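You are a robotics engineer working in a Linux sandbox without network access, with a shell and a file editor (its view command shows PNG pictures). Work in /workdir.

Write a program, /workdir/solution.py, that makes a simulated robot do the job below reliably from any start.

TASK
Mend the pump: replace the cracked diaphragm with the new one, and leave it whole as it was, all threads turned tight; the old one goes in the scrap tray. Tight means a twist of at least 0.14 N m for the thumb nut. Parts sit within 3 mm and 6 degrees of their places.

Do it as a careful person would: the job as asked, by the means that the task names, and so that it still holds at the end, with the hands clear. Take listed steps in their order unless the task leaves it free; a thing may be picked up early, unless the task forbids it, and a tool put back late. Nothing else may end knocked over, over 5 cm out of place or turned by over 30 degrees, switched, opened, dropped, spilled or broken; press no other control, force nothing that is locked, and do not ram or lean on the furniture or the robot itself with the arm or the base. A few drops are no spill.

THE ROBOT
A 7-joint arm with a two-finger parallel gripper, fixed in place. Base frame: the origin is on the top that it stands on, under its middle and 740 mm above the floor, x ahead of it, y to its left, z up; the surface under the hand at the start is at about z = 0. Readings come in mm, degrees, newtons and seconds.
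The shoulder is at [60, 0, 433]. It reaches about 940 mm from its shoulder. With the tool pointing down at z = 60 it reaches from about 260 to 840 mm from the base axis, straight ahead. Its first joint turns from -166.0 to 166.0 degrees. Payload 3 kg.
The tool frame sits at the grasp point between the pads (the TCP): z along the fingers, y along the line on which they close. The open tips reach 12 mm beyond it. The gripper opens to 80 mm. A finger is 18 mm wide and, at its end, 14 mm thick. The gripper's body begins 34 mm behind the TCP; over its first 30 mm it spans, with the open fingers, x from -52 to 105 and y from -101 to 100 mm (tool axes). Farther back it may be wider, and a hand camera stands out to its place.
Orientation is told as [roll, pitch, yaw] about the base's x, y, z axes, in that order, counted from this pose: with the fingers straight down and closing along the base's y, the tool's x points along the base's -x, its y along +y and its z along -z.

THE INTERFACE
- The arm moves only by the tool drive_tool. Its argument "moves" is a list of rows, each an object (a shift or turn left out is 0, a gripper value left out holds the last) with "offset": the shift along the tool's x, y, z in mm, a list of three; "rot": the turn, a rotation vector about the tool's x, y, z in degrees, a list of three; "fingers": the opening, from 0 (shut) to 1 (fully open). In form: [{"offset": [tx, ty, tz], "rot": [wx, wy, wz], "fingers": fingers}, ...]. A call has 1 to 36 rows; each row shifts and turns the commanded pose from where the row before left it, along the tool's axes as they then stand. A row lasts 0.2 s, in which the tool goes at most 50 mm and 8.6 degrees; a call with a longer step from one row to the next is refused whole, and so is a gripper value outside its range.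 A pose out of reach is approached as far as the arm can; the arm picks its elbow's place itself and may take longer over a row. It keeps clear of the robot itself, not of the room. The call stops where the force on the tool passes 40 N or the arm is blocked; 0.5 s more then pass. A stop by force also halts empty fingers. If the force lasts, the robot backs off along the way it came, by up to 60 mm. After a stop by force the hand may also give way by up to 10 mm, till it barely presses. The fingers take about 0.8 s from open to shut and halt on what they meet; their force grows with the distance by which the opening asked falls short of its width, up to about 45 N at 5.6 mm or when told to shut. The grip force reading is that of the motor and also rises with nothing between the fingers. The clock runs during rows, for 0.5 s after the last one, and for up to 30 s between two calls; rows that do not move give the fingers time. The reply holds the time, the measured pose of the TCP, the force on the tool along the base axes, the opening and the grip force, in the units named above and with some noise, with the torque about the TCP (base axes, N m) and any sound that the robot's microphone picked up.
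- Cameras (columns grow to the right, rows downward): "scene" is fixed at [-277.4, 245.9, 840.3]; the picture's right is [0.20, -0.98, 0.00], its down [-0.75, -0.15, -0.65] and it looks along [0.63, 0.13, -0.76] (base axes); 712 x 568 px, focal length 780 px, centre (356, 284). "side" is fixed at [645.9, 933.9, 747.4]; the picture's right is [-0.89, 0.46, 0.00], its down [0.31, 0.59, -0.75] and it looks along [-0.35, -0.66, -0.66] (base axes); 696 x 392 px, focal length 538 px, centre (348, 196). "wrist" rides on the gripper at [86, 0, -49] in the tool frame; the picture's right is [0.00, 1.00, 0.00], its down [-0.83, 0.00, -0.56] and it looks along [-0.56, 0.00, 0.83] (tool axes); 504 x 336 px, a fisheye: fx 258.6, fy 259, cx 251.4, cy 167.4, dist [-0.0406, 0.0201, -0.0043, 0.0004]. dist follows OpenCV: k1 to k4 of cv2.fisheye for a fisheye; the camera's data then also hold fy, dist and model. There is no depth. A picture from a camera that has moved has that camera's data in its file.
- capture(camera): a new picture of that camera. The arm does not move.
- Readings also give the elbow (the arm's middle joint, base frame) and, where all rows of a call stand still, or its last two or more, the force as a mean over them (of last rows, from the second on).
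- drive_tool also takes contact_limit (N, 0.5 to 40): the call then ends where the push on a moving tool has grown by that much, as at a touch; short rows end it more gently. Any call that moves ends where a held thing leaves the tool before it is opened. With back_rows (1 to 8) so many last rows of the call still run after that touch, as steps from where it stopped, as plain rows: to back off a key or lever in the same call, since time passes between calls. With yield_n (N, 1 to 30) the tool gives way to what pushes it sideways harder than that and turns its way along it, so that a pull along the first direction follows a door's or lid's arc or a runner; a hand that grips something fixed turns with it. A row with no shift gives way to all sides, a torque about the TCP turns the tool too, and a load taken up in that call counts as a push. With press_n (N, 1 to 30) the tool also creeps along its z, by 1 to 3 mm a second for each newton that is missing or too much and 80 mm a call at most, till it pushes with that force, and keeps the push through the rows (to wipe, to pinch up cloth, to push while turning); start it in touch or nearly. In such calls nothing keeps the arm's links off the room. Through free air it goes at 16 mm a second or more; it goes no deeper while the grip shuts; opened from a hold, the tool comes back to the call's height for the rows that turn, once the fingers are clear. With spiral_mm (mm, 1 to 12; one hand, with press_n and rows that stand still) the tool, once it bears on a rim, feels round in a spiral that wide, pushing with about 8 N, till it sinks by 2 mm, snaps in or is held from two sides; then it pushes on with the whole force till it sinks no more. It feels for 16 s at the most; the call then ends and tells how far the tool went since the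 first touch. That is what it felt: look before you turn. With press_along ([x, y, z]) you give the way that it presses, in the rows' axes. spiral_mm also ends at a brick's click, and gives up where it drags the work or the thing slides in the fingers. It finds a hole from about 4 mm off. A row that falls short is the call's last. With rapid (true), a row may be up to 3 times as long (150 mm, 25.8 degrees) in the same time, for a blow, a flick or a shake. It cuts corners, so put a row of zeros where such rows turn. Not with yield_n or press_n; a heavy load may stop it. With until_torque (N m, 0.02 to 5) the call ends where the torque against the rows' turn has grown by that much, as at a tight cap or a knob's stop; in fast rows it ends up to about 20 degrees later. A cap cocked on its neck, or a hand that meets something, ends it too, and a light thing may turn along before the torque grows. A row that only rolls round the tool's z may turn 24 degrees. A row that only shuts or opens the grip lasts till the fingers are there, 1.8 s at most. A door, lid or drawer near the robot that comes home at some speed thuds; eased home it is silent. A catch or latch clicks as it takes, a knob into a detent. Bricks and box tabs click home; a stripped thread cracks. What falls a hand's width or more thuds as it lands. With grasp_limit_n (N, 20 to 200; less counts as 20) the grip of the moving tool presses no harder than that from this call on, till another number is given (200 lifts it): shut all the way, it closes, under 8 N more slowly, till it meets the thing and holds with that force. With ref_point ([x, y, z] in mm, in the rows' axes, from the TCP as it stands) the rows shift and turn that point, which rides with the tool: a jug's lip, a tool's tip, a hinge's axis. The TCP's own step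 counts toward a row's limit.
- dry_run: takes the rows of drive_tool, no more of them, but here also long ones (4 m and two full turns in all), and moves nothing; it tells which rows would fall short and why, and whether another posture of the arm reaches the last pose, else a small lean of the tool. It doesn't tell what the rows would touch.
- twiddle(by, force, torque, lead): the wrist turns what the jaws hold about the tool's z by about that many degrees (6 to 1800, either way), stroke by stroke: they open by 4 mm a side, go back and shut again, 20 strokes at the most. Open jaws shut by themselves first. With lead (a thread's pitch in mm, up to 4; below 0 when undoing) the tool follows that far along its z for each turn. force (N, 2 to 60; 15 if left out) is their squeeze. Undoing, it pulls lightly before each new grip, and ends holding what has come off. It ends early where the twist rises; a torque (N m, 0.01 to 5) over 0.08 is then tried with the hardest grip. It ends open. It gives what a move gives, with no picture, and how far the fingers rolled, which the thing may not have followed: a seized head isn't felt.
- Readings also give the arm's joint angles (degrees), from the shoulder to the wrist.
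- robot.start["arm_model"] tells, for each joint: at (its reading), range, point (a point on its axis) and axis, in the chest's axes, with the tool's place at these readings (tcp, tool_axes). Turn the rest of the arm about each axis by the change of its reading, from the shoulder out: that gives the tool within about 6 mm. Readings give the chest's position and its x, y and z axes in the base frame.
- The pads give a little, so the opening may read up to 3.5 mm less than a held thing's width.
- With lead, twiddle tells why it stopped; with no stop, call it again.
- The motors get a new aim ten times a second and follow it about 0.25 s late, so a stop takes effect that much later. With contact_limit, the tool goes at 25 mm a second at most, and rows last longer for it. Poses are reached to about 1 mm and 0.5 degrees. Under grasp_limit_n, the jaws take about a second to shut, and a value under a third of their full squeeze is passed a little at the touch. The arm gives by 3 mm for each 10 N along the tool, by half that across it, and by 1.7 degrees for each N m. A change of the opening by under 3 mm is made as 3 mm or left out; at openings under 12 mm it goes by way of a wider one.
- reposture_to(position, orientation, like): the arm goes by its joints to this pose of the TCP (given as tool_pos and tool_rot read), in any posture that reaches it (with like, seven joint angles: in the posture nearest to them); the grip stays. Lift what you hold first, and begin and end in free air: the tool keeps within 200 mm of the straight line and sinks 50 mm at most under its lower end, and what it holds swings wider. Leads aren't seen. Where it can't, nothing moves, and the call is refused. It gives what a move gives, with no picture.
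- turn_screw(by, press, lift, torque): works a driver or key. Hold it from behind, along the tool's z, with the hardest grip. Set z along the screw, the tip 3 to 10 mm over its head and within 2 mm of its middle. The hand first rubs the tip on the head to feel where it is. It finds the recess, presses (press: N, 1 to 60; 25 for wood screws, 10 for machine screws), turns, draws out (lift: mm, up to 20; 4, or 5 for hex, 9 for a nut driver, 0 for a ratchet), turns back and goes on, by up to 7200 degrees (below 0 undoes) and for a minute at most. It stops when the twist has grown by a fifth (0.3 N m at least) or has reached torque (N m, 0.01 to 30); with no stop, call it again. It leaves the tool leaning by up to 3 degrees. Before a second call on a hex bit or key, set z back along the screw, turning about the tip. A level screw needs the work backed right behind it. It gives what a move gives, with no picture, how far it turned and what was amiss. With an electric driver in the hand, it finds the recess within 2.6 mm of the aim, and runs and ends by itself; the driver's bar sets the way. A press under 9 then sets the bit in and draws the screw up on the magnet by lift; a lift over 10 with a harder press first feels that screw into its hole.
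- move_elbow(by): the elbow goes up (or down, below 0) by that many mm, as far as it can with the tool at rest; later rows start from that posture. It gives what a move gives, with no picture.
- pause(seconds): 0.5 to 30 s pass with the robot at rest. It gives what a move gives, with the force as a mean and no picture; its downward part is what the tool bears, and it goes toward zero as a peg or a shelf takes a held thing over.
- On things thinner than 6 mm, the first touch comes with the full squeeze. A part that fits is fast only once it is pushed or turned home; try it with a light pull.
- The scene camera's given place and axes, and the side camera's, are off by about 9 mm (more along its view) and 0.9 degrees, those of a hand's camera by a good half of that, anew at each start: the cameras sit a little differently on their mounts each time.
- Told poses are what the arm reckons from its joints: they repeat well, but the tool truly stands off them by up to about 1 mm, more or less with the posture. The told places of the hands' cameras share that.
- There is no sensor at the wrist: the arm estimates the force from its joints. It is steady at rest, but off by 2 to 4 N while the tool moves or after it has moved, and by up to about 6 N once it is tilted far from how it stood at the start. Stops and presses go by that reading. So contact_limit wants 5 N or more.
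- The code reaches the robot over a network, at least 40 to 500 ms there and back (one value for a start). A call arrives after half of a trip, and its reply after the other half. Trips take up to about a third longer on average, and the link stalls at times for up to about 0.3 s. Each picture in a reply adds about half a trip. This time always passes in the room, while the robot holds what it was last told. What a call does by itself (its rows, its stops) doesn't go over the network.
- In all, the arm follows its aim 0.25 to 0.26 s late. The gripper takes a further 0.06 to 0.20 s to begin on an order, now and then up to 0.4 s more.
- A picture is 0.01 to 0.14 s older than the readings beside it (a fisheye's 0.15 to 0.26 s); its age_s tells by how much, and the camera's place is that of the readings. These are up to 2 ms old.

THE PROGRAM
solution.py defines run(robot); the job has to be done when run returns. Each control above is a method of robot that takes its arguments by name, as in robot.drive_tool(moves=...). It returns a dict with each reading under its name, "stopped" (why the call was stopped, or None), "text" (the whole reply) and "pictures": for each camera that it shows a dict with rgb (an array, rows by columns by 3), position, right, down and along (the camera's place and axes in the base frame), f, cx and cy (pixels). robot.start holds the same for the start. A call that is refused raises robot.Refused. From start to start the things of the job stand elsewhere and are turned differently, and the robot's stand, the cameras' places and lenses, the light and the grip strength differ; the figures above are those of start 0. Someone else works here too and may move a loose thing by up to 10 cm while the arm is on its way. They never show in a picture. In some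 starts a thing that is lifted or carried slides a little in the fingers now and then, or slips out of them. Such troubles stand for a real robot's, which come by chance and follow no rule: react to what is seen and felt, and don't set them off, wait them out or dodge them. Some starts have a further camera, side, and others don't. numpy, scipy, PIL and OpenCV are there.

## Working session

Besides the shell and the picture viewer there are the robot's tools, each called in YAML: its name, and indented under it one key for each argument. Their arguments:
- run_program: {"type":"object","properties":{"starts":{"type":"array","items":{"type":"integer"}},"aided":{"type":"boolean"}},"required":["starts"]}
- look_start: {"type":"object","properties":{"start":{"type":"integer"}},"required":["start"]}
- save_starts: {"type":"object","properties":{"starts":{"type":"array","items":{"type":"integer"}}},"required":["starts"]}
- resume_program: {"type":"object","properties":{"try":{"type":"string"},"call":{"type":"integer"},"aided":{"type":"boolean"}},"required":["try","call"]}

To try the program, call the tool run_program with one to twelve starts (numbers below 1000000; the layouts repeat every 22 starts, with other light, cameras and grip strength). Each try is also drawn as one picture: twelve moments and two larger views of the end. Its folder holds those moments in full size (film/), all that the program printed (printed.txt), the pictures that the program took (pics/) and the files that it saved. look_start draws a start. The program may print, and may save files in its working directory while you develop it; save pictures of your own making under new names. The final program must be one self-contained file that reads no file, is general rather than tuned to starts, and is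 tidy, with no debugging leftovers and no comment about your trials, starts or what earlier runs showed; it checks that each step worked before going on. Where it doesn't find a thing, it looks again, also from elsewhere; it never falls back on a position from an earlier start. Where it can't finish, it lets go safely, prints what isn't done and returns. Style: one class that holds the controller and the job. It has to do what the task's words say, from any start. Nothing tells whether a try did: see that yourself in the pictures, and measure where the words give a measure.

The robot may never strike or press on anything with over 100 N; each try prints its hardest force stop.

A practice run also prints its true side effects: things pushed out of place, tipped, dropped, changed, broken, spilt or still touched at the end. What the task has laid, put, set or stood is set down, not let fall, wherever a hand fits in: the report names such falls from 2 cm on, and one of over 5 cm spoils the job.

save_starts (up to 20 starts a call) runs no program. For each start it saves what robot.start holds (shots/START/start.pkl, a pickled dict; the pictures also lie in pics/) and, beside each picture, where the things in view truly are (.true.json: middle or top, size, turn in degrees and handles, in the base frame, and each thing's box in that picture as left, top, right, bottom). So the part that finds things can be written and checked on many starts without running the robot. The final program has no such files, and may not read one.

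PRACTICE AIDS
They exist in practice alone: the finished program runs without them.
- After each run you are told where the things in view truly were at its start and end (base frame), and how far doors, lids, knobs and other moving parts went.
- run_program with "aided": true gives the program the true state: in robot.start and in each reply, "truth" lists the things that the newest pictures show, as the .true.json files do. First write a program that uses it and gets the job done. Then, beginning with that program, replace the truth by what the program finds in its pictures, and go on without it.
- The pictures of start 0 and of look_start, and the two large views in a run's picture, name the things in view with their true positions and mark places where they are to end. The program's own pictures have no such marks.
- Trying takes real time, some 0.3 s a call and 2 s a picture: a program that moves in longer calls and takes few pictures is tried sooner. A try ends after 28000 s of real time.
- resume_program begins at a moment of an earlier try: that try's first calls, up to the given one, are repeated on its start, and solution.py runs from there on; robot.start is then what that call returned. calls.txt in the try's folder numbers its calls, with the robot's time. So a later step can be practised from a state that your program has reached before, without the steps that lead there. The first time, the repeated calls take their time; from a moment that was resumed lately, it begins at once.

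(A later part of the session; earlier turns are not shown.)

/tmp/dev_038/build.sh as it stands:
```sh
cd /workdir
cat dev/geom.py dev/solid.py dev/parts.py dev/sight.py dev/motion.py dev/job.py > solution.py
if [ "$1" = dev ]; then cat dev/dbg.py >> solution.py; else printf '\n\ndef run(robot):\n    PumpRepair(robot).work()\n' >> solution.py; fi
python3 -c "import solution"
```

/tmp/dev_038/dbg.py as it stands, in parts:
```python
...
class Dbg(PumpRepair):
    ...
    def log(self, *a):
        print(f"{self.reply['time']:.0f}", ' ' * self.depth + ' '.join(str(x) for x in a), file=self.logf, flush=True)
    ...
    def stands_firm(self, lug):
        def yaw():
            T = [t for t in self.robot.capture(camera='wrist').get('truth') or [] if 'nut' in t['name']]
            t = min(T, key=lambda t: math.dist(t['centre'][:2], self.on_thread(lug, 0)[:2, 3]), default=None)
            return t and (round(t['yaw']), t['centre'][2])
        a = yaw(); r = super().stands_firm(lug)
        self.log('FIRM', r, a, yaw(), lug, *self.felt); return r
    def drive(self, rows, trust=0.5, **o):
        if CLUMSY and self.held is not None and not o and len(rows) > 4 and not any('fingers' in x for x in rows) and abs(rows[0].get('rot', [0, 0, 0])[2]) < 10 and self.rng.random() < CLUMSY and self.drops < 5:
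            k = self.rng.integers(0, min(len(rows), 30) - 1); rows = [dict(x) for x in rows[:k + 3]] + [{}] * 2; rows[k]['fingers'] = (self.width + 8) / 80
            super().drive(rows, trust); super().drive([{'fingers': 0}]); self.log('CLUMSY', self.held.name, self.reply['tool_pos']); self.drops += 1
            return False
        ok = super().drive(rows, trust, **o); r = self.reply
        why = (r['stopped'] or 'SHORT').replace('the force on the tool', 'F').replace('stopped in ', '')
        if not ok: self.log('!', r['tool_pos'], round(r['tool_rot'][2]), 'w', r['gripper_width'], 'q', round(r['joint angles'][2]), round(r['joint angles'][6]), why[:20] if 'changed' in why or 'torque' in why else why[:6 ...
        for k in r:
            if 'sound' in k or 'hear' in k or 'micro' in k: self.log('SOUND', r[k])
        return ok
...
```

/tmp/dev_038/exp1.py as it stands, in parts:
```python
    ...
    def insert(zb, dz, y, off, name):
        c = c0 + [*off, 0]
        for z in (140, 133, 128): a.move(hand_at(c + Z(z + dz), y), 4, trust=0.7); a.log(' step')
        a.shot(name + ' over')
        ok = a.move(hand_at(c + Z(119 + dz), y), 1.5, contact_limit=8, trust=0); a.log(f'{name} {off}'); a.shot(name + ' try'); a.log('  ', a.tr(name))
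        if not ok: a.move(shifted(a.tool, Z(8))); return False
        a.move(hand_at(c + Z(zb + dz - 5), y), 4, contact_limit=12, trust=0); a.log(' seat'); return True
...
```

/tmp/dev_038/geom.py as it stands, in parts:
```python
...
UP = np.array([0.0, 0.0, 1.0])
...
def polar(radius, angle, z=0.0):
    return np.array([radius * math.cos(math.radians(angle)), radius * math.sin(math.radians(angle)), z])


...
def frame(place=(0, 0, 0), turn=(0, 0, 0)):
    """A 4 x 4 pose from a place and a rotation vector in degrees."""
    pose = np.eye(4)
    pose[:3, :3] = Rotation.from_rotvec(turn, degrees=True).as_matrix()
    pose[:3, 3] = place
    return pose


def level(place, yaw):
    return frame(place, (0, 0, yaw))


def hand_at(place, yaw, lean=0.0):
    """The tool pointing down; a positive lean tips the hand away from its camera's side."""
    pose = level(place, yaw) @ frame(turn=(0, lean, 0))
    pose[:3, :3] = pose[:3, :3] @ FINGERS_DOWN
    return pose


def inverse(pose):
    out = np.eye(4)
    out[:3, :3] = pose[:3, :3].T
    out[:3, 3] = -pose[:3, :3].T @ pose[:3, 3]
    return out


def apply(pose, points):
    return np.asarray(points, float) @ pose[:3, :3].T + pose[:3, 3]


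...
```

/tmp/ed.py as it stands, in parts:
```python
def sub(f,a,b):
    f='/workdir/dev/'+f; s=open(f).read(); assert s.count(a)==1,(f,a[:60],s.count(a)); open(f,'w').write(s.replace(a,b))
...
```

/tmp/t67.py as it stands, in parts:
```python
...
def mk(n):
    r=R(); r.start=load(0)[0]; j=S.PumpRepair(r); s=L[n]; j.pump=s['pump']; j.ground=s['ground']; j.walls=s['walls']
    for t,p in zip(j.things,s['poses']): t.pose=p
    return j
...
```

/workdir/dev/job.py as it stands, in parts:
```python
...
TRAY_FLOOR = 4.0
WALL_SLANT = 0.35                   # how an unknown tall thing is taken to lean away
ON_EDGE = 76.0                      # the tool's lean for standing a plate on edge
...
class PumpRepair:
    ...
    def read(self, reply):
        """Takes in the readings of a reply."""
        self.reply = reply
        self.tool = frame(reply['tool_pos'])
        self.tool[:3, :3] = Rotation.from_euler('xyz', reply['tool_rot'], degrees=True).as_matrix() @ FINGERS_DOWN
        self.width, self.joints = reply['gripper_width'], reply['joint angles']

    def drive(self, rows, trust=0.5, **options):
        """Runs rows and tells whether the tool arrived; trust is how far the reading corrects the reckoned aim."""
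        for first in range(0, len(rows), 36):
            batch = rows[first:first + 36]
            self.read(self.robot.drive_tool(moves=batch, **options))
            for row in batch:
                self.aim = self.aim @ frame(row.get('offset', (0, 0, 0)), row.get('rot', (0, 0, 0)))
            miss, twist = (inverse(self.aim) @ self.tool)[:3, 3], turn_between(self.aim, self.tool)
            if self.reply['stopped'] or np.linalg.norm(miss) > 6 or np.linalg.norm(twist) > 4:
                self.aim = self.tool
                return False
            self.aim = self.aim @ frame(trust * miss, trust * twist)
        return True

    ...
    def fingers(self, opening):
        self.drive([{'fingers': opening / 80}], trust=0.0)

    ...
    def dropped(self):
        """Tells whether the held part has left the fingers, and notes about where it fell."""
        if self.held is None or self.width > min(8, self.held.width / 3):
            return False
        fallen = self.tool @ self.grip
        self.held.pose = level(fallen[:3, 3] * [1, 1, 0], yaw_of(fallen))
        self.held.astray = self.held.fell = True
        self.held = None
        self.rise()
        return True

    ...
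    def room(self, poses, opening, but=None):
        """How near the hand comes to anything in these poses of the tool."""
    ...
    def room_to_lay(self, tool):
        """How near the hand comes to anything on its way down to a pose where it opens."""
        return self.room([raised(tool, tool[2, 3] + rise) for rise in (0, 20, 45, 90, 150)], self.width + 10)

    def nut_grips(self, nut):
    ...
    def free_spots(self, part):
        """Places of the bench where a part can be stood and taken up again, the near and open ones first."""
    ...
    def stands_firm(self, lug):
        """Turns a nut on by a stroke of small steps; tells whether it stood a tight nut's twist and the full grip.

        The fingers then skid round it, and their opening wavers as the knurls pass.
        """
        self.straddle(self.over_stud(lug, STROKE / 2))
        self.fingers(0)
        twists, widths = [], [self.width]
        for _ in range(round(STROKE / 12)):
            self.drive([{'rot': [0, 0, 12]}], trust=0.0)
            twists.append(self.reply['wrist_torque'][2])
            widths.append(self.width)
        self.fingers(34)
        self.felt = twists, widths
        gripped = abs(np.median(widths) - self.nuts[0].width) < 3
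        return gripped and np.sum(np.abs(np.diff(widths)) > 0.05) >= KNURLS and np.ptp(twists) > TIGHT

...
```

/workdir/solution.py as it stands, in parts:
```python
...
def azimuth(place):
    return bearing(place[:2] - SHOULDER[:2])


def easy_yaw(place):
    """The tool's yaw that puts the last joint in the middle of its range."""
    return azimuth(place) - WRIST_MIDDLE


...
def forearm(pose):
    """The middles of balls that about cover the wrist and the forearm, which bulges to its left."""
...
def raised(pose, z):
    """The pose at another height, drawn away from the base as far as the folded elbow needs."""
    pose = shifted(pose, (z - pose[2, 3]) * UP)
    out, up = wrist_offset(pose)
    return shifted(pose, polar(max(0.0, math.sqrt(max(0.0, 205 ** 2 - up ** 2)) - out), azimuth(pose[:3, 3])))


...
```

```bash
cd /workdir && cat > /tmp/e6.py <<'E'
import sys; sys.path.insert(0,'/tmp')
from ed import *
sub('job.py',"""        return self.room([raised(tool, tool[2, 3] + rise) for rise in (0, 20, 45, 90, 150)], self.width + 10)
""","""        poses = [raised(tool, tool[2, 3] + rise) for rise in (0, 20, 45, 90, 150)]
        return min(REAR - apply(inverse(self.pump), forearm(tool))[:, 1].max(), self.room(poses, self.width + 10))
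""")
sub('job.py',"WALL_SLANT = 0.35 ","REAR = 300.0                        # how far behind the pump the arm goes by choice\nWALL_SLANT = 0.35 ")
sub('job.py',"        self.felt = twists, widths\n","")
sub('job.py',"""        fallen = self.tool @ self.grip
""","""        print(f'The {self.held.name} slipped from the fingers.')
        fallen = self.tool @ self.grip
""")
sub('job.py',"""            self.read(self.robot.drive_tool(moves=batch, **options))
""","""            self.read(self.robot.drive_tool(moves=batch, **options))
            if 'blocked' in (self.reply['stopped'] or ''):
                print('The arm met something on its way.')
""")
sub('dbg.py',"a = yaw(); r = super().stands_firm(lug)\n        self.log('FIRM', r, a, yaw(), lug, *self.felt); return r","a = yaw(); self.felt = [], []; r = super().stands_firm(lug)\n        self.log('FIRM', r, a, yaw(), lug, *self.felt); return r")
sub('dbg.py',"        ok = super().drive(rows, trust, **o); r = self.reply\n","        ok = super().drive(rows, trust, **o); r = self.reply\n        if rows == [{'rot': [0, 0, 12]}]: self.felt[0].append(r['wrist_torque'][2]); self.felt[1].append(self.width)\n")
E
python3 /tmp/e6.py; sh dev/build.sh; awk 'length>120' solution.py; wc -l solution.py; python3 -m pyflakes solution.py 2>&1 | head; cat > /tmp/t69.py <<'E'
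import sys; sys.path.insert(0,'/tmp')
from t67 import *
for n in sorted(L):
    j=mk(n); out=[]
    for p in (j.head,j.valve,*j.nuts):
        s=j.free_spots(p); p.pose=level(s[0],0)
        out.append(max(apply(inverse(j.pump),forearm(hand_at(s[0]+14*UP,easy_yaw(s[0])+k)))[:,1].max() for k in (0,90,-90)))
    t=j.tray.pose
    if t is not None: out.append(max(apply(inverse(j.pump),forearm(frame(t[:3,3],polar(l,azimuth(t[:3,3])+90))@hand_at((0,0,18),easy_yaw(t[:3,3]))))[:,1].max() for l in (0,24,-24,32)))
    print(n,np.round(out).astype(int).tolist(),end='; ')
E
python3 /tmp/t69.py; cat dev/solid.py; sed -n 40,175p dev/geom.py
```

```text
1701 solution.py
python3.13: No module named pyflakes
0 [-34, -105, -98, -50, -117, 127]; 1 [-15, -72, -83, -18, -69, 133]; 2 [-43, -79, 9, -115, -130, 154]; 3 [14, -92, -86, -125, -141, 152]; 4 [10, -46, 95, -47, -66, 122]; 5 [10, -7, 88, -50, -58, 127]; 6 [-7, -71, 82, 141, -23, 133]; 7 [86, -55, -67, -100, -107, 126]; 8 [34, -22, 89, -24, 104, 120]; 9 [10, -16, 116, -50, -62, 125]; 10 [-71, -107, 19, -127, -147, 155]; 11 [-70, 86, -9, -125, -137, 157]; 12 [-47, -96, 22, -62, -103, 126]; 13 [118, 1, 116, -29, -57, 126]; 14 [3, -71, 43, -84, 91, 154]; 15 [-32, -70, 65, -108, -125, 156]; 16 [24, 157, -14, -32, -48, 129]; 17 [-47, -109, 54, 7, -103, 129]; 18 [-7, 119, -77, -8, -82, 132]; 19 [114, -7, -62, -81, -23, 132]; 20 [35, 19, 137, -31, -43, 127]; 21 [-24, 118, 139, -72, -76, 132]; # ---------------------------------------------------------------- solids

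# Paints as (brightness, red against green, green against blue), all measured against the bench.
# No edges are expected against the paint 'hand', which also stands for whatever has no telling colour.
COLOURS = {'bench': (-0.02, 0, 0), 'grey': (-0.08, 0, 0), 'slate': (-0.17, 0, 0), 'black': (-0.4, 0, 0),
           'hole': (-0.55, 0, 0), 'white': (0.11, 0.03, 0.03), 'brown': (-0.2, 0.27, 0.25), 'brass': (-0.1, 0.3, 0.55),
           'yellow': (-0.1, 0.29, 0.8), 'orange': (-0.1, 0.86, 0.45), 'blue': (-0.2, -0.35, -0.63),
           'paper': (0.09, 0.05, 0.07), 'hand': (0, 0, 0)}
PAINTS = tuple(COLOURS)
PALETTE = np.array(list(COLOURS.values()))


def rod(paint, place, radius, length, turn=(0, 0, 0)):
    return paint, frame(place, turn), (radius, radius, length), True


def block(paint, place, half_x, half_y, height, yaw=0.0):
    return paint, level(place, yaw), (half_x, half_y, height), False


def solid(pieces):
    """Rods and blocks, each rising along its own z, gathered into one body."""
    paints, poses, sizes, rounds = zip(*pieces)
    return Record(paint=np.array([PAINTS.index(p) for p in paints]), pose=np.array(poses),
                  size=np.array(sizes, float), round=np.array(rounds))


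def joined(placed):
    """One body from (body, pose) pairs."""
    return Record(paint=np.concatenate([b.paint for b, _ in placed]),
                  pose=np.concatenate([pose @ b.pose for b, pose in placed]),
                  size=np.concatenate([b.size for b, _ in placed]),
                  round=np.concatenate([b.round for b, _ in placed]))


def cast(body, eye, rays):
    """For each ray: the distance to the body, the piece that is hit (-1 for none) and whether on an end face."""
    axes = body.pose[:, :3, :3].astype(np.float32)
    start = np.einsum('mj,mjk->km', eye - body.pose[:, :3, 3], axes).astype(np.float32)
    step = [rays.astype(np.float32) @ axes[:, :, k].T + np.float32(1e-7) for k in range(3)]
    size = body.size.T.astype(np.float32)

    def slab(k, low, high):
        a, b = (low - start[k]) / step[k], (high - start[k]) / step[k]
        return np.minimum(a, b), np.maximum(a, b)

    with np.errstate(divide='ignore', invalid='ignore'):
        z_in, z_out = slab(2, 0, size[2])
        (x_in, x_out), (y_in, y_out) = slab(0, -size[0], size[0]), slab(1, -size[1], size[1])
        a = step[0] ** 2 + step[1] ** 2
        middle = -(start[0] * step[0] + start[1] * step[1]) / a
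        half = np.sqrt(size[0] ** 2 / a - ((start[0] * step[1] - start[1] * step[0]) / a) ** 2)
        side_in = np.where(body.round, middle - half, np.maximum(x_in, y_in))
        side_out = np.where(body.round, middle + half, np.minimum(x_out, y_out))
        enter = np.maximum(side_in, z_in)
        enter = np.where((enter < np.minimum(side_out, z_out)) & (enter > 0), enter, np.inf)
    piece = enter.argmin(1)
    each = np.arange(len(rays))
    distance = enter[each, piece]
    return distance, np.where(np.isfinite(distance), piece, -1), z_in[each, piece] > side_in[each, piece]


def outlines(body, eye, spacing):
    """Points along the rims, edges and silhouettes of every piece, with their directions and pieces."""
    points, tangents, owners = [], [], []

    def line(a, b):
        count = int(np.linalg.norm(np.subtract(b, a)) / spacing)
        part = (np.arange(count)[:, None] + 0.5) / max(count, 1)
        return a + part * np.subtract(b, a), np.tile(unit(np.subtract(b, a)), (count, 1))

    for k, (pose, (sx, sy, height), is_round) in enumerate(zip(body.pose, body.size, body.round)):
        levels = (height,) if height < 0.5 else (0.0, height)
        if is_round:
            angle = np.linspace(0, 2 * np.pi, max(12, int(2 * np.pi * sx / spacing)), endpoint=False)
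            ring = np.stack([np.cos(angle), np.sin(angle), 0 * angle], 1)
            curves = [(sx * ring + z * UP, ring[:, [1, 0, 2]] * [-1, 1, 0]) for z in levels]
            seen_from = apply(inverse(pose), eye)
            spread = math.degrees(math.acos(min(1.0, sx / max(math.hypot(*seen_from[:2]), 1e-6))))
            feet = [polar(sx, bearing(seen_from) + sign * spread) for sign in (-1, 1)]
        else:
            feet = [np.array([sx * i, sy * j, 0.0]) for i, j in ((1, 1), (-1, 1), (-1, -1), (1, -1))]
            curves = [line(feet[i - 1] + z * UP, feet[i] + z * UP) for i in range(4) for z in levels]
        curves += [line(foot, foot + height * UP) for foot in feet]
        points.append(apply(pose, np.concatenate([c[0] for c in curves])))
        tangents.append(np.concatenate([c[1] for c in curves]) @ pose[:3, :3].T)
        owners.append(np.full(len(points[-1]), k))
    return np.concatenate(points), np.concatenate(tangents), np.concatenate(owners)


def visible_edges(view, body, pose, around=()):
    """The edges of a body at a pose that a view shows as a change of paint, with the other bodies around it.

    Each has a point in the body's frame, a pixel, a normal and the change of colour along that normal.
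    """
    eye = view.pose[:3, 3]
    scene = joined([(body, pose), *around, *view.hand])
    spacing = max(1.0, 2.5 * np.linalg.norm(pose[:3, 3] - eye) / view.focal[0])
    points, tangents, owner = outlines(joined([(body, pose)]), eye, spacing)
    pixels = project(view, points)
    along = unit(project(view, points + 0.2 * tangents) - pixels)
    normal = np.stack([-along[:, 1], along[:, 0]], 1)
    reach = np.linalg.norm(points - eye, axis=1)
    sides = [cast(scene, eye, sight_lines(view, pixels + s * 0.6 * normal)) for s in (-1, 1)]
    (far_a, piece_a, _), (far_b, piece_b, _) = sides
    paint_a, paint_b = (np.where(p < 0, 0, scene.paint[p]) for p in (piece_a, piece_b))
    keep = ((piece_a == owner) & (far_b > reach - 1.5)) | ((piece_b == owner) & (far_a > reach - 1.5))
    change = PALETTE[paint_b] - PALETTE[paint_a]
    keep &= (np.linalg.norm(change, axis=1) > 0.1) & (np.maximum(paint_a, paint_b) != PAINTS.index('hand'))
    keep &= np.all((pixels > 3) & (pixels < np.array(view.colour.shape[1::-1]) - 4), axis=1)
    return Record(point=apply(inverse(pose), points[keep]), pixel=pixels[keep], normal=normal[keep],
                  change=change[keep])


def skeleton(body):
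    """Points all over a body's edges."""
    if not hasattr(body, 'skeleton'):
        body.skeleton = outlines(body, 1e4 * UP, 6.0)[0]
    return body.skeleton


def rested(body, pose, top):
    """The pose, raised or lowered until the body rests on a top."""
    return shifted(pose, (top - apply(pose, skeleton(body))[:, 2].min()) * UP)


def distances(body, points):
    """How far each point lies outside the body; below zero within it."""
    q = np.einsum('nmj,mjk->nmk', points[:, None] - body.pose[:, :3, 3], body.pose[:, :3, :3])
    across = np.where(body.round, np.hypot(q[..., 0], q[..., 1]) - body.size[:, 0],
                      (np.abs(q[..., :2]) - body.size[:, :2]).max(-1))
    return np.maximum(across, np.maximum(-q[..., 2], q[..., 2] - body.size[:, 2])).min(1)


    return v / np.maximum(np.linalg.norm(v, axis=-1, keepdims=True), 1e-9)


def frame(place=(0, 0, 0), turn=(0, 0, 0)):
    """A 4 x 4 pose from a place and a rotation vector in degrees."""
    pose = np.eye(4)
    pose[:3, :3] = Rotation.from_rotvec(turn, degrees=True).as_matrix()
    pose[:3, 3] = place
    return pose


def level(place, yaw):
    return frame(place, (0, 0, yaw))


def hand_at(place, yaw, lean=0.0):
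    """The tool pointing down; a positive lean tips the hand away from its camera's side."""
    pose = level(place, yaw) @ frame(turn=(0, lean, 0))
    pose[:3, :3] = pose[:3, :3] @ FINGERS_DOWN
    return pose


def inverse(pose):
    out = np.eye(4)
    out[:3, :3] = pose[:3, :3].T
    out[:3, 3] = -pose[:3, :3].T @ pose[:3, 3]
    return out


def apply(pose, points):
    return np.asarray(points, float) @ pose[:3, :3].T + pose[:3, 3]


def shifted(pose, by):
    return frame(by) @ pose


def yaw_of(pose):
    return bearing(pose[:3, 1]) - 90.0


def tilt_of(pose):
    return angle_between(pose[:3, 2], UP)


def angle_between(a, b):
    return math.degrees(math.acos(np.clip(unit(a) @ unit(b), -1, 1)))


def turn_between(a, b):
    """The rotation vector, in degrees and in a's axes, that turns a into b."""
    return Rotation.from_matrix(a[:3, :3].T @ b[:3, :3]).as_rotvec(degrees=True)


def alike(a, b):
    """Tells whether two poses are about the same."""
    return math.dist(a[:3, 3], b[:3, 3]) < 15 and np.linalg.norm(turn_between(a, b)) < 17


# ---------------------------------------------------------------- cameras

def colour_of(rgb):
    """Brightness and two hues of each pixel, against the picture's middling grey."""
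    rgb = np.asarray(rgb, np.float32)[..., :3] + 3
    top = rgb.max(2)
    neutral = (rgb.min(2) > 0.75 * top) & (top > 60)
    rgb = rgb / (np.median(rgb[neutral], 0) if neutral.any() else 128)
    mean = rgb.mean(2)
    return np.dstack([0.35 * np.log(mean), *(-np.diff(rgb, axis=2).transpose(2, 0, 1) / (mean + 0.1))])


def make_view(picture):
    """A picture with its camera's pose and lens."""
    pose = np.eye(4)
    u, _, vt = np.linalg.svd(np.array([picture['right'], picture['down'], picture['along']], float).T)
    pose[:3, :3] = u @ vt
    pose[:3, 3] = picture['position']
    light = (np.asarray(picture['rgb'], np.float32)[..., :3] / 255) ** 1.8
    return Record(colour=colour_of(picture['rgb']), light=light, pose=pose, hand=[], dist=picture.get('dist'),
                  focal=np.array([picture['f'], picture.get('fy', picture['f'])], float),
                  centre=np.array([picture['cx'], picture['cy']], float))


def fisheye_gain(view, theta):
    k, t = view.dist, theta * theta
    return 1 + t * (k[0] + t * (k[1] + t * (k[2] + t * k[3])))


def to_pixels(view, q):
    """Pixels of points given in the camera's own axes."""
    if view.dist is None:
        return view.centre + view.focal * q[..., :2] / np.maximum(q[..., 2:], 1e-3)
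    r = np.hypot(q[..., 0], q[..., 1]) + 1e-9
    theta = np.arctan2(r, q[..., 2])
    return view.centre + view.focal * q[..., :2] * (theta * fisheye_gain(view, theta) / r)[..., None]


def to_rays(view, pixels):
    """Unit rays, in the camera's own axes, through pixels."""
    m = (np.asarray(pixels, float) - view.centre) / view.focal
    if view.dist is None:
        return unit(np.concatenate([m, np.ones_like(m[..., :1])], -1))
    bent = theta = np.linalg.norm(m, axis=-1, keepdims=True) + 1e-9
    for _ in range(4):
        theta = bent / fisheye_gain(view, theta)
    return np.concatenate([m / bent * np.sin(theta), np.cos(theta)], -1)


def project(view, points):
    return to_pixels(view, apply(inverse(view.pose), points))


def sight_lines(view, pixels):
    return to_rays(view, pixels) @ view.pose[:3, :3].T


def on_plane(view, pixels, z):
    """Where the lines of sight through pixels meet a height."""
    eye, rays = view.pose[:3, 3], sight_lines(view, pixels)
    return eye + rays * (z - eye[2]) / np.minimum(rays[..., 2:], -1e-3)


def sample(image, pixels):
    """Bilinear samples of an image at pixels of any shape; zero outside it."""
    flat = np.asarray(pixels, np.float32).reshape(-1, 2)
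    count, width = len(flat), 1024
    grid = np.zeros((count // width + 1, width, 2), np.float32)
    grid.reshape(-1, 2)[:count] = flat
    out = cv2.remap(image, grid, None, cv2.INTER_LINEAR, borderMode=cv2.BORDER_CONSTANT)
    return out.reshape((-1,) + image.shape[2:])[:count].reshape(np.shape(pixels)[:-1] + image.shape[2:])
```

```bash
cd /workdir && python3 - <<'E'
import ast,re
s=open('solution.py').read(); t=ast.parse(s)
names=set()
for n in ast.walk(t):
    if isinstance(n,(ast.FunctionDef,ast.ClassDef)): names.add(n.name)
    if isinstance(n,ast.Name) and isinstance(n.ctx,ast.Store): names.add(n.id)
    if isinstance(n,ast.alias): names.add(n.asname or n.name)
    if isinstance(n,ast.Attribute) and isinstance(n.ctx,ast.Store): names.add(n.attr)
print([x for x in names if len(re.findall(r'\b'+x+r'\b',s))<2])
print(re.findall(r'.*(?:open\(|pickle|truth|debug|TODO).*',s)); print([l for l in s.splitlines() if 'print(' in l])
E
tail -8 solution.py; rm -rf /tmp/dev_039; cp -r dev /tmp/dev_039; cp solution.py /tmp/solution_039.py; md5sum solution.py
```

```text
['__init__']
[]
["                print('The arm met something on its way.')", "        print(f'The {self.held.name} slipped from the fingers.')", "            print('The pump is mended.')", "            print(f'Stopped: {trouble}. Not done: ' + '; '.join(name for name, _ in steps) + '.')"]
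            print('The pump is mended.')
        except self.troubles as trouble:
            print(f'Stopped: {trouble}. Not done: ' + '; '.join(name for name, _ in steps) + '.')
        self.withdraw()


def run(robot):
    PumpRepair(robot).work()
b21413848aa215687d260309b9173619  solution.py
```

run_program:
  starts: [220,221,222,223,224,225,226,227,228,229,230]
  aided: false

```text
start 220: the program ran to its end; ended at 894 s after 526 calls; force stops 0; side effects: none; picture: runs/039_start220/film.png
truly, at the start (base frame, mm): new diaphragm middle [294.0, 318.0, 6.0], turned -97.0 degrees; valve plate middle [406.0, 371.0, 100.0], turned -135.0 degrees; seal ring middle [400.0, 378.0, 107.0], turned -135.0 degrees; pump head middle [406.0, 371.0, 121.0], turned -135.0 degrees; thumb nut middle [428.0, 350.0, 131.0], turned -135.0 degrees; thumb nut middle [410.0, 417.0, 131.0], turned -135.0 degrees; thumb nut middle [361.0, 368.0, 131.0], turned -135.0 degrees; cracked diaphragm middle [406.0, 371.0, 86.0], turned -135.0 degrees; scrap top [223.0, 131.0, 4.0], turned -132.0 degrees; leaflet middle [609.0, 254.0, 133.0], turned -137.0 degrees; scrap tray middle [223.0, 131.0, 14.0], turned -132.0 degrees
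truly, at the end (base frame, mm): new diaphragm middle [403.0, 387.0, 86.0], turned -15.0 degrees; valve plate middle [407.0, 371.0, 100.0], turned -135.0 degrees; seal ring middle [401.0, 378.0, 106.0], turned -135.0 degrees; pump head middle [407.0, 372.0, 120.0], turned -135.0 degrees; thumb nut middle [428.0, 350.0, 130.0], turned 66.0 degrees; thumb nut middle [410.0, 417.0, 130.0], turned 74.0 degrees; thumb nut middle [361.0, 368.0, 130.0], turned 74.0 degrees; cracked diaphragm middle [239.0, 145.0, 10.0], turned 150.0 degrees; scrap top [223.0, 131.0, 4.0], turned -132.0 degrees; leaflet middle [609.0, 254.0, 133.0], turned -137.0 degrees; scrap tray middle [223.0, 131.0, 14.0], turned -132.0 degrees
The pump is mended.

start 221: the program ran to its end; ended at 937 s after 502 calls; force stops 0; side effects: none; picture: runs/039_start221/film.png
truly, at the start (base frame, mm): new diaphragm middle [337.0, 339.0, 6.0], turned 178.0 degrees; valve plate middle [230.0, 406.0, 100.0], turned 45.0 degrees; seal ring middle [237.0, 400.0, 107.0], turned 45.0 degrees; pump head middle [230.0, 406.0, 121.0], turned 45.0 degrees; thumb nut middle [209.0, 428.0, 131.0], turned 45.0 degrees; thumb nut middle [226.0, 361.0, 131.0], turned 45.0 degrees; thumb nut middle [275.0, 410.0, 131.0], turned 45.0 degrees; cracked diaphragm middle [230.0, 406.0, 86.0], turned 45.0 degrees; scrap top [414.0, 647.0, 4.0], turned 48.0 degrees
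truly, at the end (base frame, mm): new diaphragm middle [235.0, 390.0, 86.0], turned 165.0 degrees; valve plate middle [230.0, 407.0, 100.0], turned 46.0 degrees; seal ring middle [237.0, 400.0, 106.0], turned 46.0 degrees; pump head middle [230.0, 406.0, 120.0], turned 45.0 degrees; thumb nut middle [209.0, 428.0, 130.0], turned -120.0 degrees; thumb nut middle [226.0, 361.0, 130.0], turned -102.0 degrees; thumb nut middle [275.0, 410.0, 130.0], turned -98.0 degrees; cracked diaphragm middle [404.0, 649.0, 10.0], turned 76.0 degrees; scrap top [414.0, 647.0, 4.0], turned 48.0 degrees; leaflet middle [89.0, 525.0, 133.0], turned 44.0 degrees; scrap tray middle [414.0, 647.0, 14.0], turned 48.0 degrees
The pump is mended.

start 222: the program ran to its end; ended at 1115 s after 530 calls; force stops 0; side effects: none; picture: runs/039_start222/film.png
truly, at the start (base frame, mm): new diaphragm middle [699.0, 495.0, 6.0], turned 20.0 degrees; valve plate middle [477.0, 301.0, 100.0], turned -135.0 degrees; seal ring middle [470.0, 307.0, 107.0], turned -135.0 degrees; pump head middle [477.0, 301.0, 121.0], turned -135.0 degrees; thumb nut middle [499.0, 279.0, 131.0], turned -135.0 degrees; thumb nut middle [481.0, 346.0, 131.0], turned -135.0 degrees; thumb nut middle [432.0, 297.0, 131.0], turned -135.0 degrees; cracked diaphragm middle [477.0, 301.0, 86.0], turned -135.0 degrees; scrap top [293.0, 60.0, 4.0], turned -132.0 degrees
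truly, at the end (base frame, mm): new diaphragm middle [462.0, 305.0, 86.0], turned 105.0 degrees; valve plate middle [477.0, 301.0, 100.0], turned -134.0 degrees; seal ring middle [471.0, 309.0, 106.0], turned -134.0 degrees; pump head middle [477.0, 302.0, 120.0], turned -135.0 degrees; thumb nut middle [499.0, 279.0, 130.0], turned 58.0 degrees; thumb nut middle [481.0, 346.0, 130.0], turned 95.0 degrees; thumb nut middle [432.0, 297.0, 130.0], turned 84.0 degrees; cracked diaphragm middle [316.0, 68.0, 10.0], turned 152.0 degrees; scrap top [293.0, 60.0, 4.0], turned -132.0 degrees; leaflet middle [625.0, 107.0, 133.0], turned -133.0 degrees; scrap tray middle [293.0, 60.0, 14.0], turned -132.0 degrees
The pump is mended.

start 223: the program ran to its end; ended at 993 s after 538 calls; force stops 0; side effects: none; picture: runs/039_start223/film.png
truly, at the start (base frame, mm): new diaphragm middle [366.0, 209.0, 6.0], turned 28.0 degrees; valve plate middle [477.0, 301.0, 100.0], turned -135.0 degrees; seal ring middle [470.0, 307.0, 107.0], turned -135.0 degrees; pump head middle [477.0, 301.0, 121.0], turned -135.0 degrees; thumb nut middle [499.0, 279.0, 131.0], turned -135.0 degrees; thumb nut middle [481.0, 346.0, 131.0], turned -135.0 degrees; thumb nut middle [432.0, 297.0, 131.0], turned -135.0 degrees; cracked diaphragm middle [477.0, 301.0, 86.0], turned -135.0 degrees; scrap top [293.0, 60.0, 4.0], turned -132.0 degrees; scrap tray middle [293.0, 60.0, 14.0], turned -132.0 degrees; leaflet middle [704.0, 138.0, 133.0], turned -143.0 degrees
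truly, at the end (base frame, mm): new diaphragm middle [462.0, 305.0, 86.0], turned 105.0 degrees; valve plate middle [478.0, 301.0, 100.0], turned -134.0 degrees; seal ring middle [471.0, 308.0, 106.0], turned -133.0 degrees; pump head middle [477.0, 300.0, 120.0], turned -135.0 degrees; thumb nut middle [499.0, 279.0, 130.0], turned 59.0 degrees; thumb nut middle [481.0, 346.0, 130.0], turned 91.0 degrees; thumb nut middle [432.0, 297.0, 130.0], turned 80.0 degrees; cracked diaphragm middle [294.0, 51.0, 10.0], turned -179.0 degrees; scrap top [293.0, 60.0, 4.0], turned -132.0 degrees; leaflet middle [704.0, 138.0, 133.0], turned -143.0 degrees; scrap tray middle [293.0, 60.0, 14.0], turned -132.0 degrees
The pump head slipped from the fingers.
The pump is mended.

start 224: the program ran to its end; ended at 1055 s after 573 calls; force stops 0; side effects: none; picture: runs/039_start224/film.png
truly, at the start (base frame, mm): new diaphragm middle [271.0, 24.0, 6.0], turned 52.0 degrees; valve plate middle [301.0, 265.0, 100.0], turned 45.0 degrees; seal ring middle [308.0, 258.0, 107.0], turned 45.0 degrees; pump head middle [301.0, 265.0, 121.0], turned 45.0 degrees; thumb nut middle [279.0, 286.0, 131.0], turned 45.0 degrees; thumb nut middle [297.0, 220.0, 131.0], turned 45.0 degrees; thumb nut middle [346.0, 269.0, 131.0], turned 45.0 degrees; cracked diaphragm middle [301.0, 265.0, 86.0], turned 45.0 degrees; scrap top [484.0, 506.0, 4.0], turned 48.0 degrees; leaflet middle [175.0, 505.0, 133.0], turned 55.0 degrees; scrap tray middle [484.0, 506.0, 14.0], turned 48.0 degrees
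truly, at the end (base frame, mm): new diaphragm middle [300.0, 265.0, 86.0], turned 45.0 degrees; valve plate middle [301.0, 265.0, 100.0], turned 44.0 degrees; seal ring middle [308.0, 258.0, 106.0], turned 44.0 degrees; pump head middle [301.0, 264.0, 120.0], turned 45.0 degrees; thumb nut middle [279.0, 286.0, 130.0], turned -131.0 degrees; thumb nut middle [297.0, 220.0, 130.0], turned -96.0 degrees; thumb nut middle [346.0, 269.0, 130.0], turned 42.0 degrees; cracked diaphragm middle [475.0, 510.0, 10.0], turned 65.0 degrees; scrap top [484.0, 506.0, 4.0], turned 48.0 degrees; leaflet middle [165.0, 509.0, 133.0], turned 53.0 degrees; scrap tray middle [484.0, 506.0, 14.0], turned 48.0 degrees
The thumb nut slipped from the fingers.
The arm met something on its way.
The pump is mended.

start 225: the program ran to its end; ended at 1115 s after 502 calls; force stops 0; side effects: none; picture: runs/039_start225/film.png
truly, at the start (base frame, mm): new diaphragm middle [264.0, 51.0, 6.0], turned 179.0 degrees; valve plate middle [500.0, 25.0, 100.0], turned 0.0 degrees; seal ring middle [500.0, 15.0, 107.0], turned 0.0 degrees; pump head middle [500.0, 25.0, 121.0], turned 0.0 degrees; thumb nut middle [500.0, 55.0, 131.0], turned 0.0 degrees; thumb nut middle [465.0, -5.0, 131.0], turned 0.0 degrees; thumb nut middle [535.0, -5.0, 131.0], turned 0.0 degrees; cracked diaphragm middle [500.0, 25.0, 86.0], turned 0.0 degrees; scrap top [800.0, 65.0, 4.0], turned 3.0 degrees; leaflet middle [458.0, 295.0, 133.0], turned -9.0 degrees; scrap tray middle [800.0, 65.0, 14.0], turned 3.0 degrees
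truly, at the end (base frame, mm): new diaphragm middle [491.0, 9.0, 86.0], turned 120.0 degrees; valve plate middle [501.0, 25.0, 100.0], turned 0.0 degrees; seal ring middle [501.0, 15.0, 106.0], turned 0.0 degrees; pump head middle [499.0, 25.0, 120.0], turned 0.0 degrees; thumb nut middle [500.0, 55.0, 130.0], turned -175.0 degrees; thumb nut middle [465.0, -5.0, 130.0], turned -137.0 degrees; thumb nut middle [535.0, -5.0, 130.0], turned -145.0 degrees; cracked diaphragm middle [798.0, 73.0, 10.0], turned 20.0 degrees; scrap top [800.0, 65.0, 4.0], turned 3.0 degrees; leaflet middle [458.0, 295.0, 133.0], turned -9.0 degrees; scrap tray middle [800.0, 65.0, 14.0], turned 3.0 degrees
The pump is mended.

start 226: the program ran to its end; ended at 1026 s after 517 calls; force stops 0; side effects: none; picture: runs/039_start226/film.png
truly, at the start (base frame, mm): new diaphragm middle [436.0, 197.0, 6.0], turned -125.0 degrees; valve plate middle [350.0, 125.0, 100.0], turned 0.0 degrees; seal ring middle [350.0, 115.0, 107.0], turned 0.0 degrees; pump head middle [350.0, 125.0, 121.0], turned 0.0 degrees; thumb nut middle [350.0, 155.0, 131.0], turned 0.0 degrees; thumb nut middle [315.0, 95.0, 131.0], turned 0.0 degrees; thumb nut middle [385.0, 95.0, 131.0], turned 0.0 degrees; cracked diaphragm middle [350.0, 125.0, 86.0], turned 0.0 degrees; scrap top [650.0, 165.0, 4.0], turned 3.0 degrees; leaflet middle [363.0, 445.0, 133.0], turned 4.0 degrees; scrap tray middle [650.0, 165.0, 14.0], turned 3.0 degrees
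truly, at the end (base frame, mm): new diaphragm middle [359.0, 111.0, 86.0], turned -120.0 degrees; valve plate middle [350.0, 125.0, 100.0], turned 0.0 degrees; seal ring middle [350.0, 115.0, 106.0], turned 0.0 degrees; pump head middle [350.0, 124.0, 120.0], turned 0.0 degrees; thumb nut middle [350.0, 155.0, 130.0], turned -169.0 degrees; thumb nut middle [315.0, 95.0, 130.0], turned -140.0 degrees; thumb nut middle [385.0, 95.0, 130.0], turned -142.0 degrees; cracked diaphragm middle [645.0, 173.0, 10.0], turned 31.0 degrees; scrap top [650.0, 165.0, 4.0], turned 3.0 degrees; leaflet middle [363.0, 445.0, 133.0], turned 4.0 degrees; scrap tray middle [650.0, 165.0, 14.0], turned 3.0 degrees
The pump is mended.

start 227: the program ran to its end; ended at 913 s after 518 calls; force stops 0; side effects: none; picture: runs/039_start227/film.png
truly, at the start (base frame, mm): new diaphragm middle [496.0, 461.0, 6.0], turned 139.0 degrees; valve plate middle [406.0, 371.0, 100.0], turned -135.0 degrees; seal ring middle [400.0, 378.0, 107.0], turned -135.0 degrees; pump head middle [406.0, 371.0, 121.0], turned -135.0 degrees; thumb nut middle [428.0, 350.0, 131.0], turned -135.0 degrees; thumb nut middle [410.0, 417.0, 131.0], turned -135.0 degrees; thumb nut middle [361.0, 368.0, 131.0], turned -135.0 degrees; cracked diaphragm middle [406.0, 371.0, 86.0], turned -135.0 degrees; scrap top [223.0, 131.0, 4.0], turned -132.0 degrees; scrap tray middle [223.0, 131.0, 14.0], turned -132.0 degrees
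truly, at the end (base frame, mm): new diaphragm middle [391.0, 376.0, 86.0], turned 105.0 degrees; valve plate middle [407.0, 372.0, 100.0], turned -135.0 degrees; pump head middle [406.0, 372.0, 120.0], turned -135.0 degrees; thumb nut middle [428.0, 350.0, 130.0], turned 53.0 degrees; thumb nut middle [410.0, 417.0, 130.0], turned 71.0 degrees; thumb nut middle [361.0, 368.0, 130.0], turned 74.0 degrees; cracked diaphragm middle [245.0, 137.0, 10.0], turned 158.0 degrees; scrap top [223.0, 131.0, 4.0], turned -132.0 degrees; leaflet middle [646.0, 217.0, 133.0], turned -118.0 degrees; scrap tray middle [223.0, 131.0, 14.0], turned -132.0 degrees
The pump is mended.

start 228: the program ran to its end; ended at 1110 s after 751 calls; force stops 0; side effects: none; picture: runs/039_start228/film.png
truly, at the start (base frame, mm): new diaphragm middle [394.0, 364.0, 6.0], turned 79.0 degrees; valve plate middle [336.0, 442.0, 100.0], turned -135.0 degrees; pump head middle [336.0, 442.0, 121.0], turned -135.0 degrees; thumb nut middle [357.0, 421.0, 131.0], turned -135.0 degrees; thumb nut middle [339.0, 488.0, 131.0], turned -135.0 degrees; thumb nut middle [290.0, 439.0, 131.0], turned -135.0 degrees; cracked diaphragm middle [336.0, 442.0, 86.0], turned -135.0 degrees; scrap top [152.0, 201.0, 4.0], turned -132.0 degrees; scrap tray middle [152.0, 201.0, 14.0], turned -132.0 degrees; leaflet middle [563.0, 216.0, 133.0], turned -133.0 degrees
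truly, at the end (base frame, mm): new diaphragm middle [319.0, 447.0, 86.0], turned 105.0 degrees; valve plate middle [336.0, 442.0, 100.0], turned -135.0 degrees; pump head middle [336.0, 442.0, 120.0], turned -135.0 degrees; thumb nut middle [357.0, 421.0, 130.0], turned 49.0 degrees; thumb nut middle [339.0, 488.0, 130.0], turned 74.0 degrees; thumb nut middle [290.0, 439.0, 130.0], turned 62.0 degrees; cracked diaphragm middle [157.0, 215.0, 10.0], turned 161.0 degrees; scrap top [152.0, 201.0, 4.0], turned -132.0 degrees; leaflet middle [563.0, 216.0, 133.0], turned -133.0 degrees; scrap tray middle [152.0, 201.0, 14.0], turned -132.0 degrees
The pump is mended.

start 229: the program ran to its end; ended at 942 s after 502 calls; force stops 0; side effects: none; picture: runs/039_start229/film.png
truly, at the start (base frame, mm): new diaphragm middle [263.0, -61.0, 6.0], turned -20.0 degrees; valve plate middle [500.0, 25.0, 100.0], turned 0.0 degrees; seal ring middle [500.0, 15.0, 107.0], turned 0.0 degrees; pump head middle [500.0, 25.0, 121.0], turned 0.0 degrees; thumb nut middle [500.0, 55.0, 131.0], turned 0.0 degrees; thumb nut middle [465.0, -5.0, 131.0], turned 0.0 degrees; thumb nut middle [535.0, -5.0, 131.0], turned 0.0 degrees; cracked diaphragm middle [500.0, 25.0, 86.0], turned 0.0 degrees; scrap top [800.0, 65.0, 4.0], turned 3.0 degrees
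truly, at the end (base frame, mm): new diaphragm middle [499.0, 24.0, 86.0], turned 0.0 degrees; valve plate middle [501.0, 24.0, 100.0], turned 0.0 degrees; seal ring middle [501.0, 15.0, 106.0], turned -1.0 degrees; pump head middle [499.0, 24.0, 120.0], turned 0.0 degrees; thumb nut middle [500.0, 55.0, 130.0], turned -173.0 degrees; thumb nut middle [465.0, -5.0, 130.0], turned -130.0 degrees; thumb nut middle [535.0, -5.0, 130.0], turned -141.0 degrees; cracked diaphragm middle [797.0, 74.0, 10.0], turned 20.0 degrees; scrap top [800.0, 65.0, 4.0], turned 3.0 degrees; leaflet middle [551.0, 316.0, 133.0], turned 4.0 degrees; scrap tray middle [800.0, 65.0, 14.0], turned 3.0 degrees
The pump is mended.

start 230: the program ran to its end; ended at 1059 s after 519 calls; force stops 0; side effects: none; picture: runs/039_start230/film.png
truly, at the start (base frame, mm): new diaphragm middle [603.0, 481.0, 6.0], turned -31.0 degrees; valve plate middle [477.0, 301.0, 100.0], turned -135.0 degrees; seal ring middle [470.0, 307.0, 107.0], turned -135.0 degrees; pump head middle [477.0, 301.0, 121.0], turned -135.0 degrees; thumb nut middle [499.0, 279.0, 131.0], turned -135.0 degrees; thumb nut middle [481.0, 346.0, 131.0], turned -135.0 degrees; thumb nut middle [432.0, 297.0, 131.0], turned -135.0 degrees; cracked diaphragm middle [477.0, 301.0, 86.0], turned -135.0 degrees; scrap top [293.0, 60.0, 4.0], turned -132.0 degrees; leaflet middle [558.0, 59.0, 133.0], turned -137.0 degrees; scrap tray middle [293.0, 60.0, 14.0], turned -132.0 degrees
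truly, at the end (base frame, mm): new diaphragm middle [473.0, 316.0, 86.0], turned -15.0 degrees; valve plate middle [478.0, 301.0, 100.0], turned -135.0 degrees; pump head middle [477.0, 301.0, 120.0], turned -135.0 degrees; thumb nut middle [499.0, 279.0, 130.0], turned 55.0 degrees; thumb nut middle [481.0, 346.0, 130.0], turned 94.0 degrees; thumb nut middle [432.0, 297.0, 130.0], turned 83.0 degrees; cracked diaphragm middle [289.0, 53.0, 10.0], turned 146.0 degrees; scrap top [293.0, 60.0, 4.0], turned -132.0 degrees; leaflet middle [558.0, 59.0, 133.0], turned -137.0 degrees; scrap tray middle [293.0, 60.0, 14.0], turned -132.0 degrees
The pump head slipped from the fingers.
The pump is mended.
```

View /workdir/runs/039_start224/film.png

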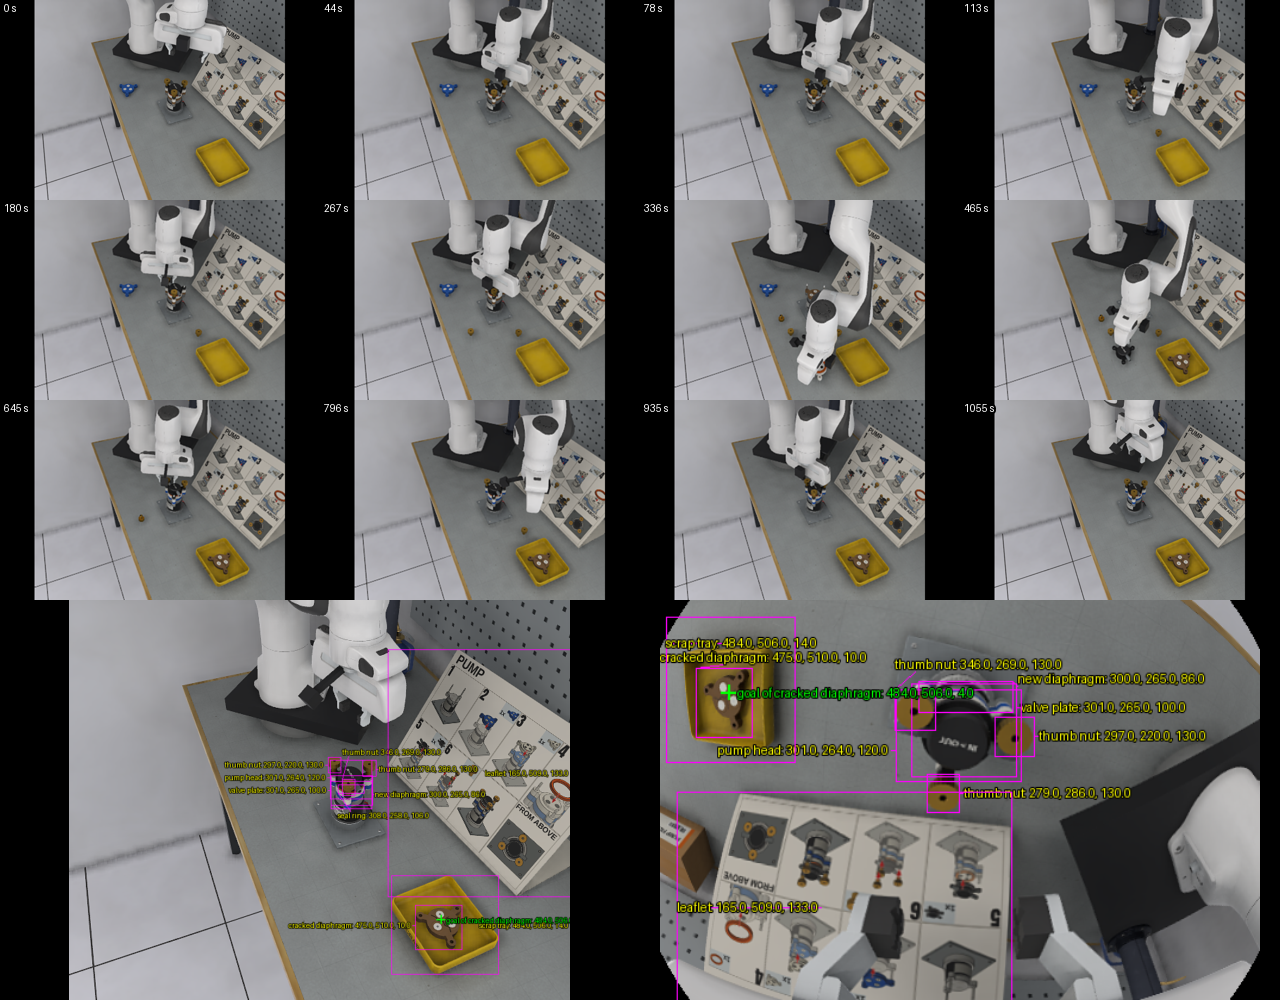

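```bash
cd /workdir; cat runs/039_start224/printed.txt; ls runs/039_start224/pics | wc -l; ls runs/039_start224/pics | head -8; ls runs/039_start224/pics | grep png | tail -50 | tr '\n' ' '; awk '{print $2,$4}' runs/039_start224/calls.txt | sed -n '330,420p' | tr '\n' ';'
```

```text
The thumb nut slipped from the fingers.
The arm met something on its way.
The pump is mended.
198
000_scene.json
000_scene.png
000_side.json
000_side.png
000_wrist.json
000_wrist.png
002_wrist.json
002_wrist.png
243_wrist.png 247_wrist.png 252_wrist.png 254_wrist.png 264_wrist.png 266_wrist.png 268_wrist.png 270_wrist.png 272_wrist.png 274_wrist.png 276_wrist.png 281_wrist.png 283_wrist.png 285_wrist.png 287_wrist.png 289_wrist.png 293_wrist.png 299_wrist.png 301_wrist.png 310_wrist.png 312_wrist.png 314_wrist.png 316_wrist.png 319_wrist.png 323_wrist.png 329_wrist.png 354_wrist.png 356_wrist.png 360_wrist.png 366_wrist.png 390_wrist.png 392_wrist.png 399_wrist.png 404_wrist.png 407_wrist.png 410_wrist.png 413_wrist.png 415_wrist.png 423_wrist.png 425_wrist.png 429_wrist.png 434_wrist.png 437_wrist.png 439_wrist.png 446_wrist.png 448_wrist.png 453_wrist.png 459_wrist.png 624_wrist.png 626_wrist.png 646.1 drive_tool;651.6 drive_tool;657.3 drive_tool;662.8 drive_tool;668.3 drive_tool;674.0 drive_tool;679.5 drive_tool;685.4 drive_tool;691.1 drive_tool;696.8 drive_tool;702.5 drive_tool;703.6 drive_tool;706.5 drive_tool;706.6 capture;708.6 drive_tool;708.8 capture;710.5 dry_run;713.5 drive_tool;716.3 drive_tool;718.5 reposture_to;722.0 drive_tool;722.2 capture;723.6 drive_tool;725.5 drive_tool;726.8 drive_tool;728.9 drive_tool;729.1 capture;730.0 dry_run;733.9 drive_tool;734.1 capture;734.7 dry_run;738.8 drive_tool;739.0 capture;739.5 dry_run;743.4 drive_tool;743.5 capture;745.4 drive_tool;745.6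 capture;747.1 drive_tool;749.2 drive_tool;750.3 drive_tool;751.6 drive_tool;753.3 drive_tool;755.4 drive_tool;755.6 capture;757.4 drive_tool;757.6 capture;759.6 dry_run;761.0 drive_tool;765.3 drive_tool;765.5 capture;767.0 drive_tool;768.9 drive_tool;770.0 drive_tool;772.2 drive_tool;772.3 capture;773.2 dry_run;779.5 drive_tool;779.7 capture;781.5 drive_tool;781.7 capture;783.1 drive_tool;784.9 drive_tool;786.0 drive_tool;787.3 drive_tool;789.0 drive_tool;791.1 drive_tool;791.3 capture;793.1 drive_tool;793.3 capture;795.0 dry_run;796.4 drive_tool;798.3 drive_tool;798.5 capture;800.0 drive_tool;801.9 drive_tool;803.0 drive_tool;804.2 drive_tool;808.7 drive_tool;808.9 capture;810.4 drive_tool;811.7 drive_tool;814.0 drive_tool;816.7 drive_tool;817.6 drive_tool;819.0 drive_tool;820.0 drive_tool;823.5 drive_tool;824.6 drive_tool;830.3 drive_tool;835.8 drive_tool;
```

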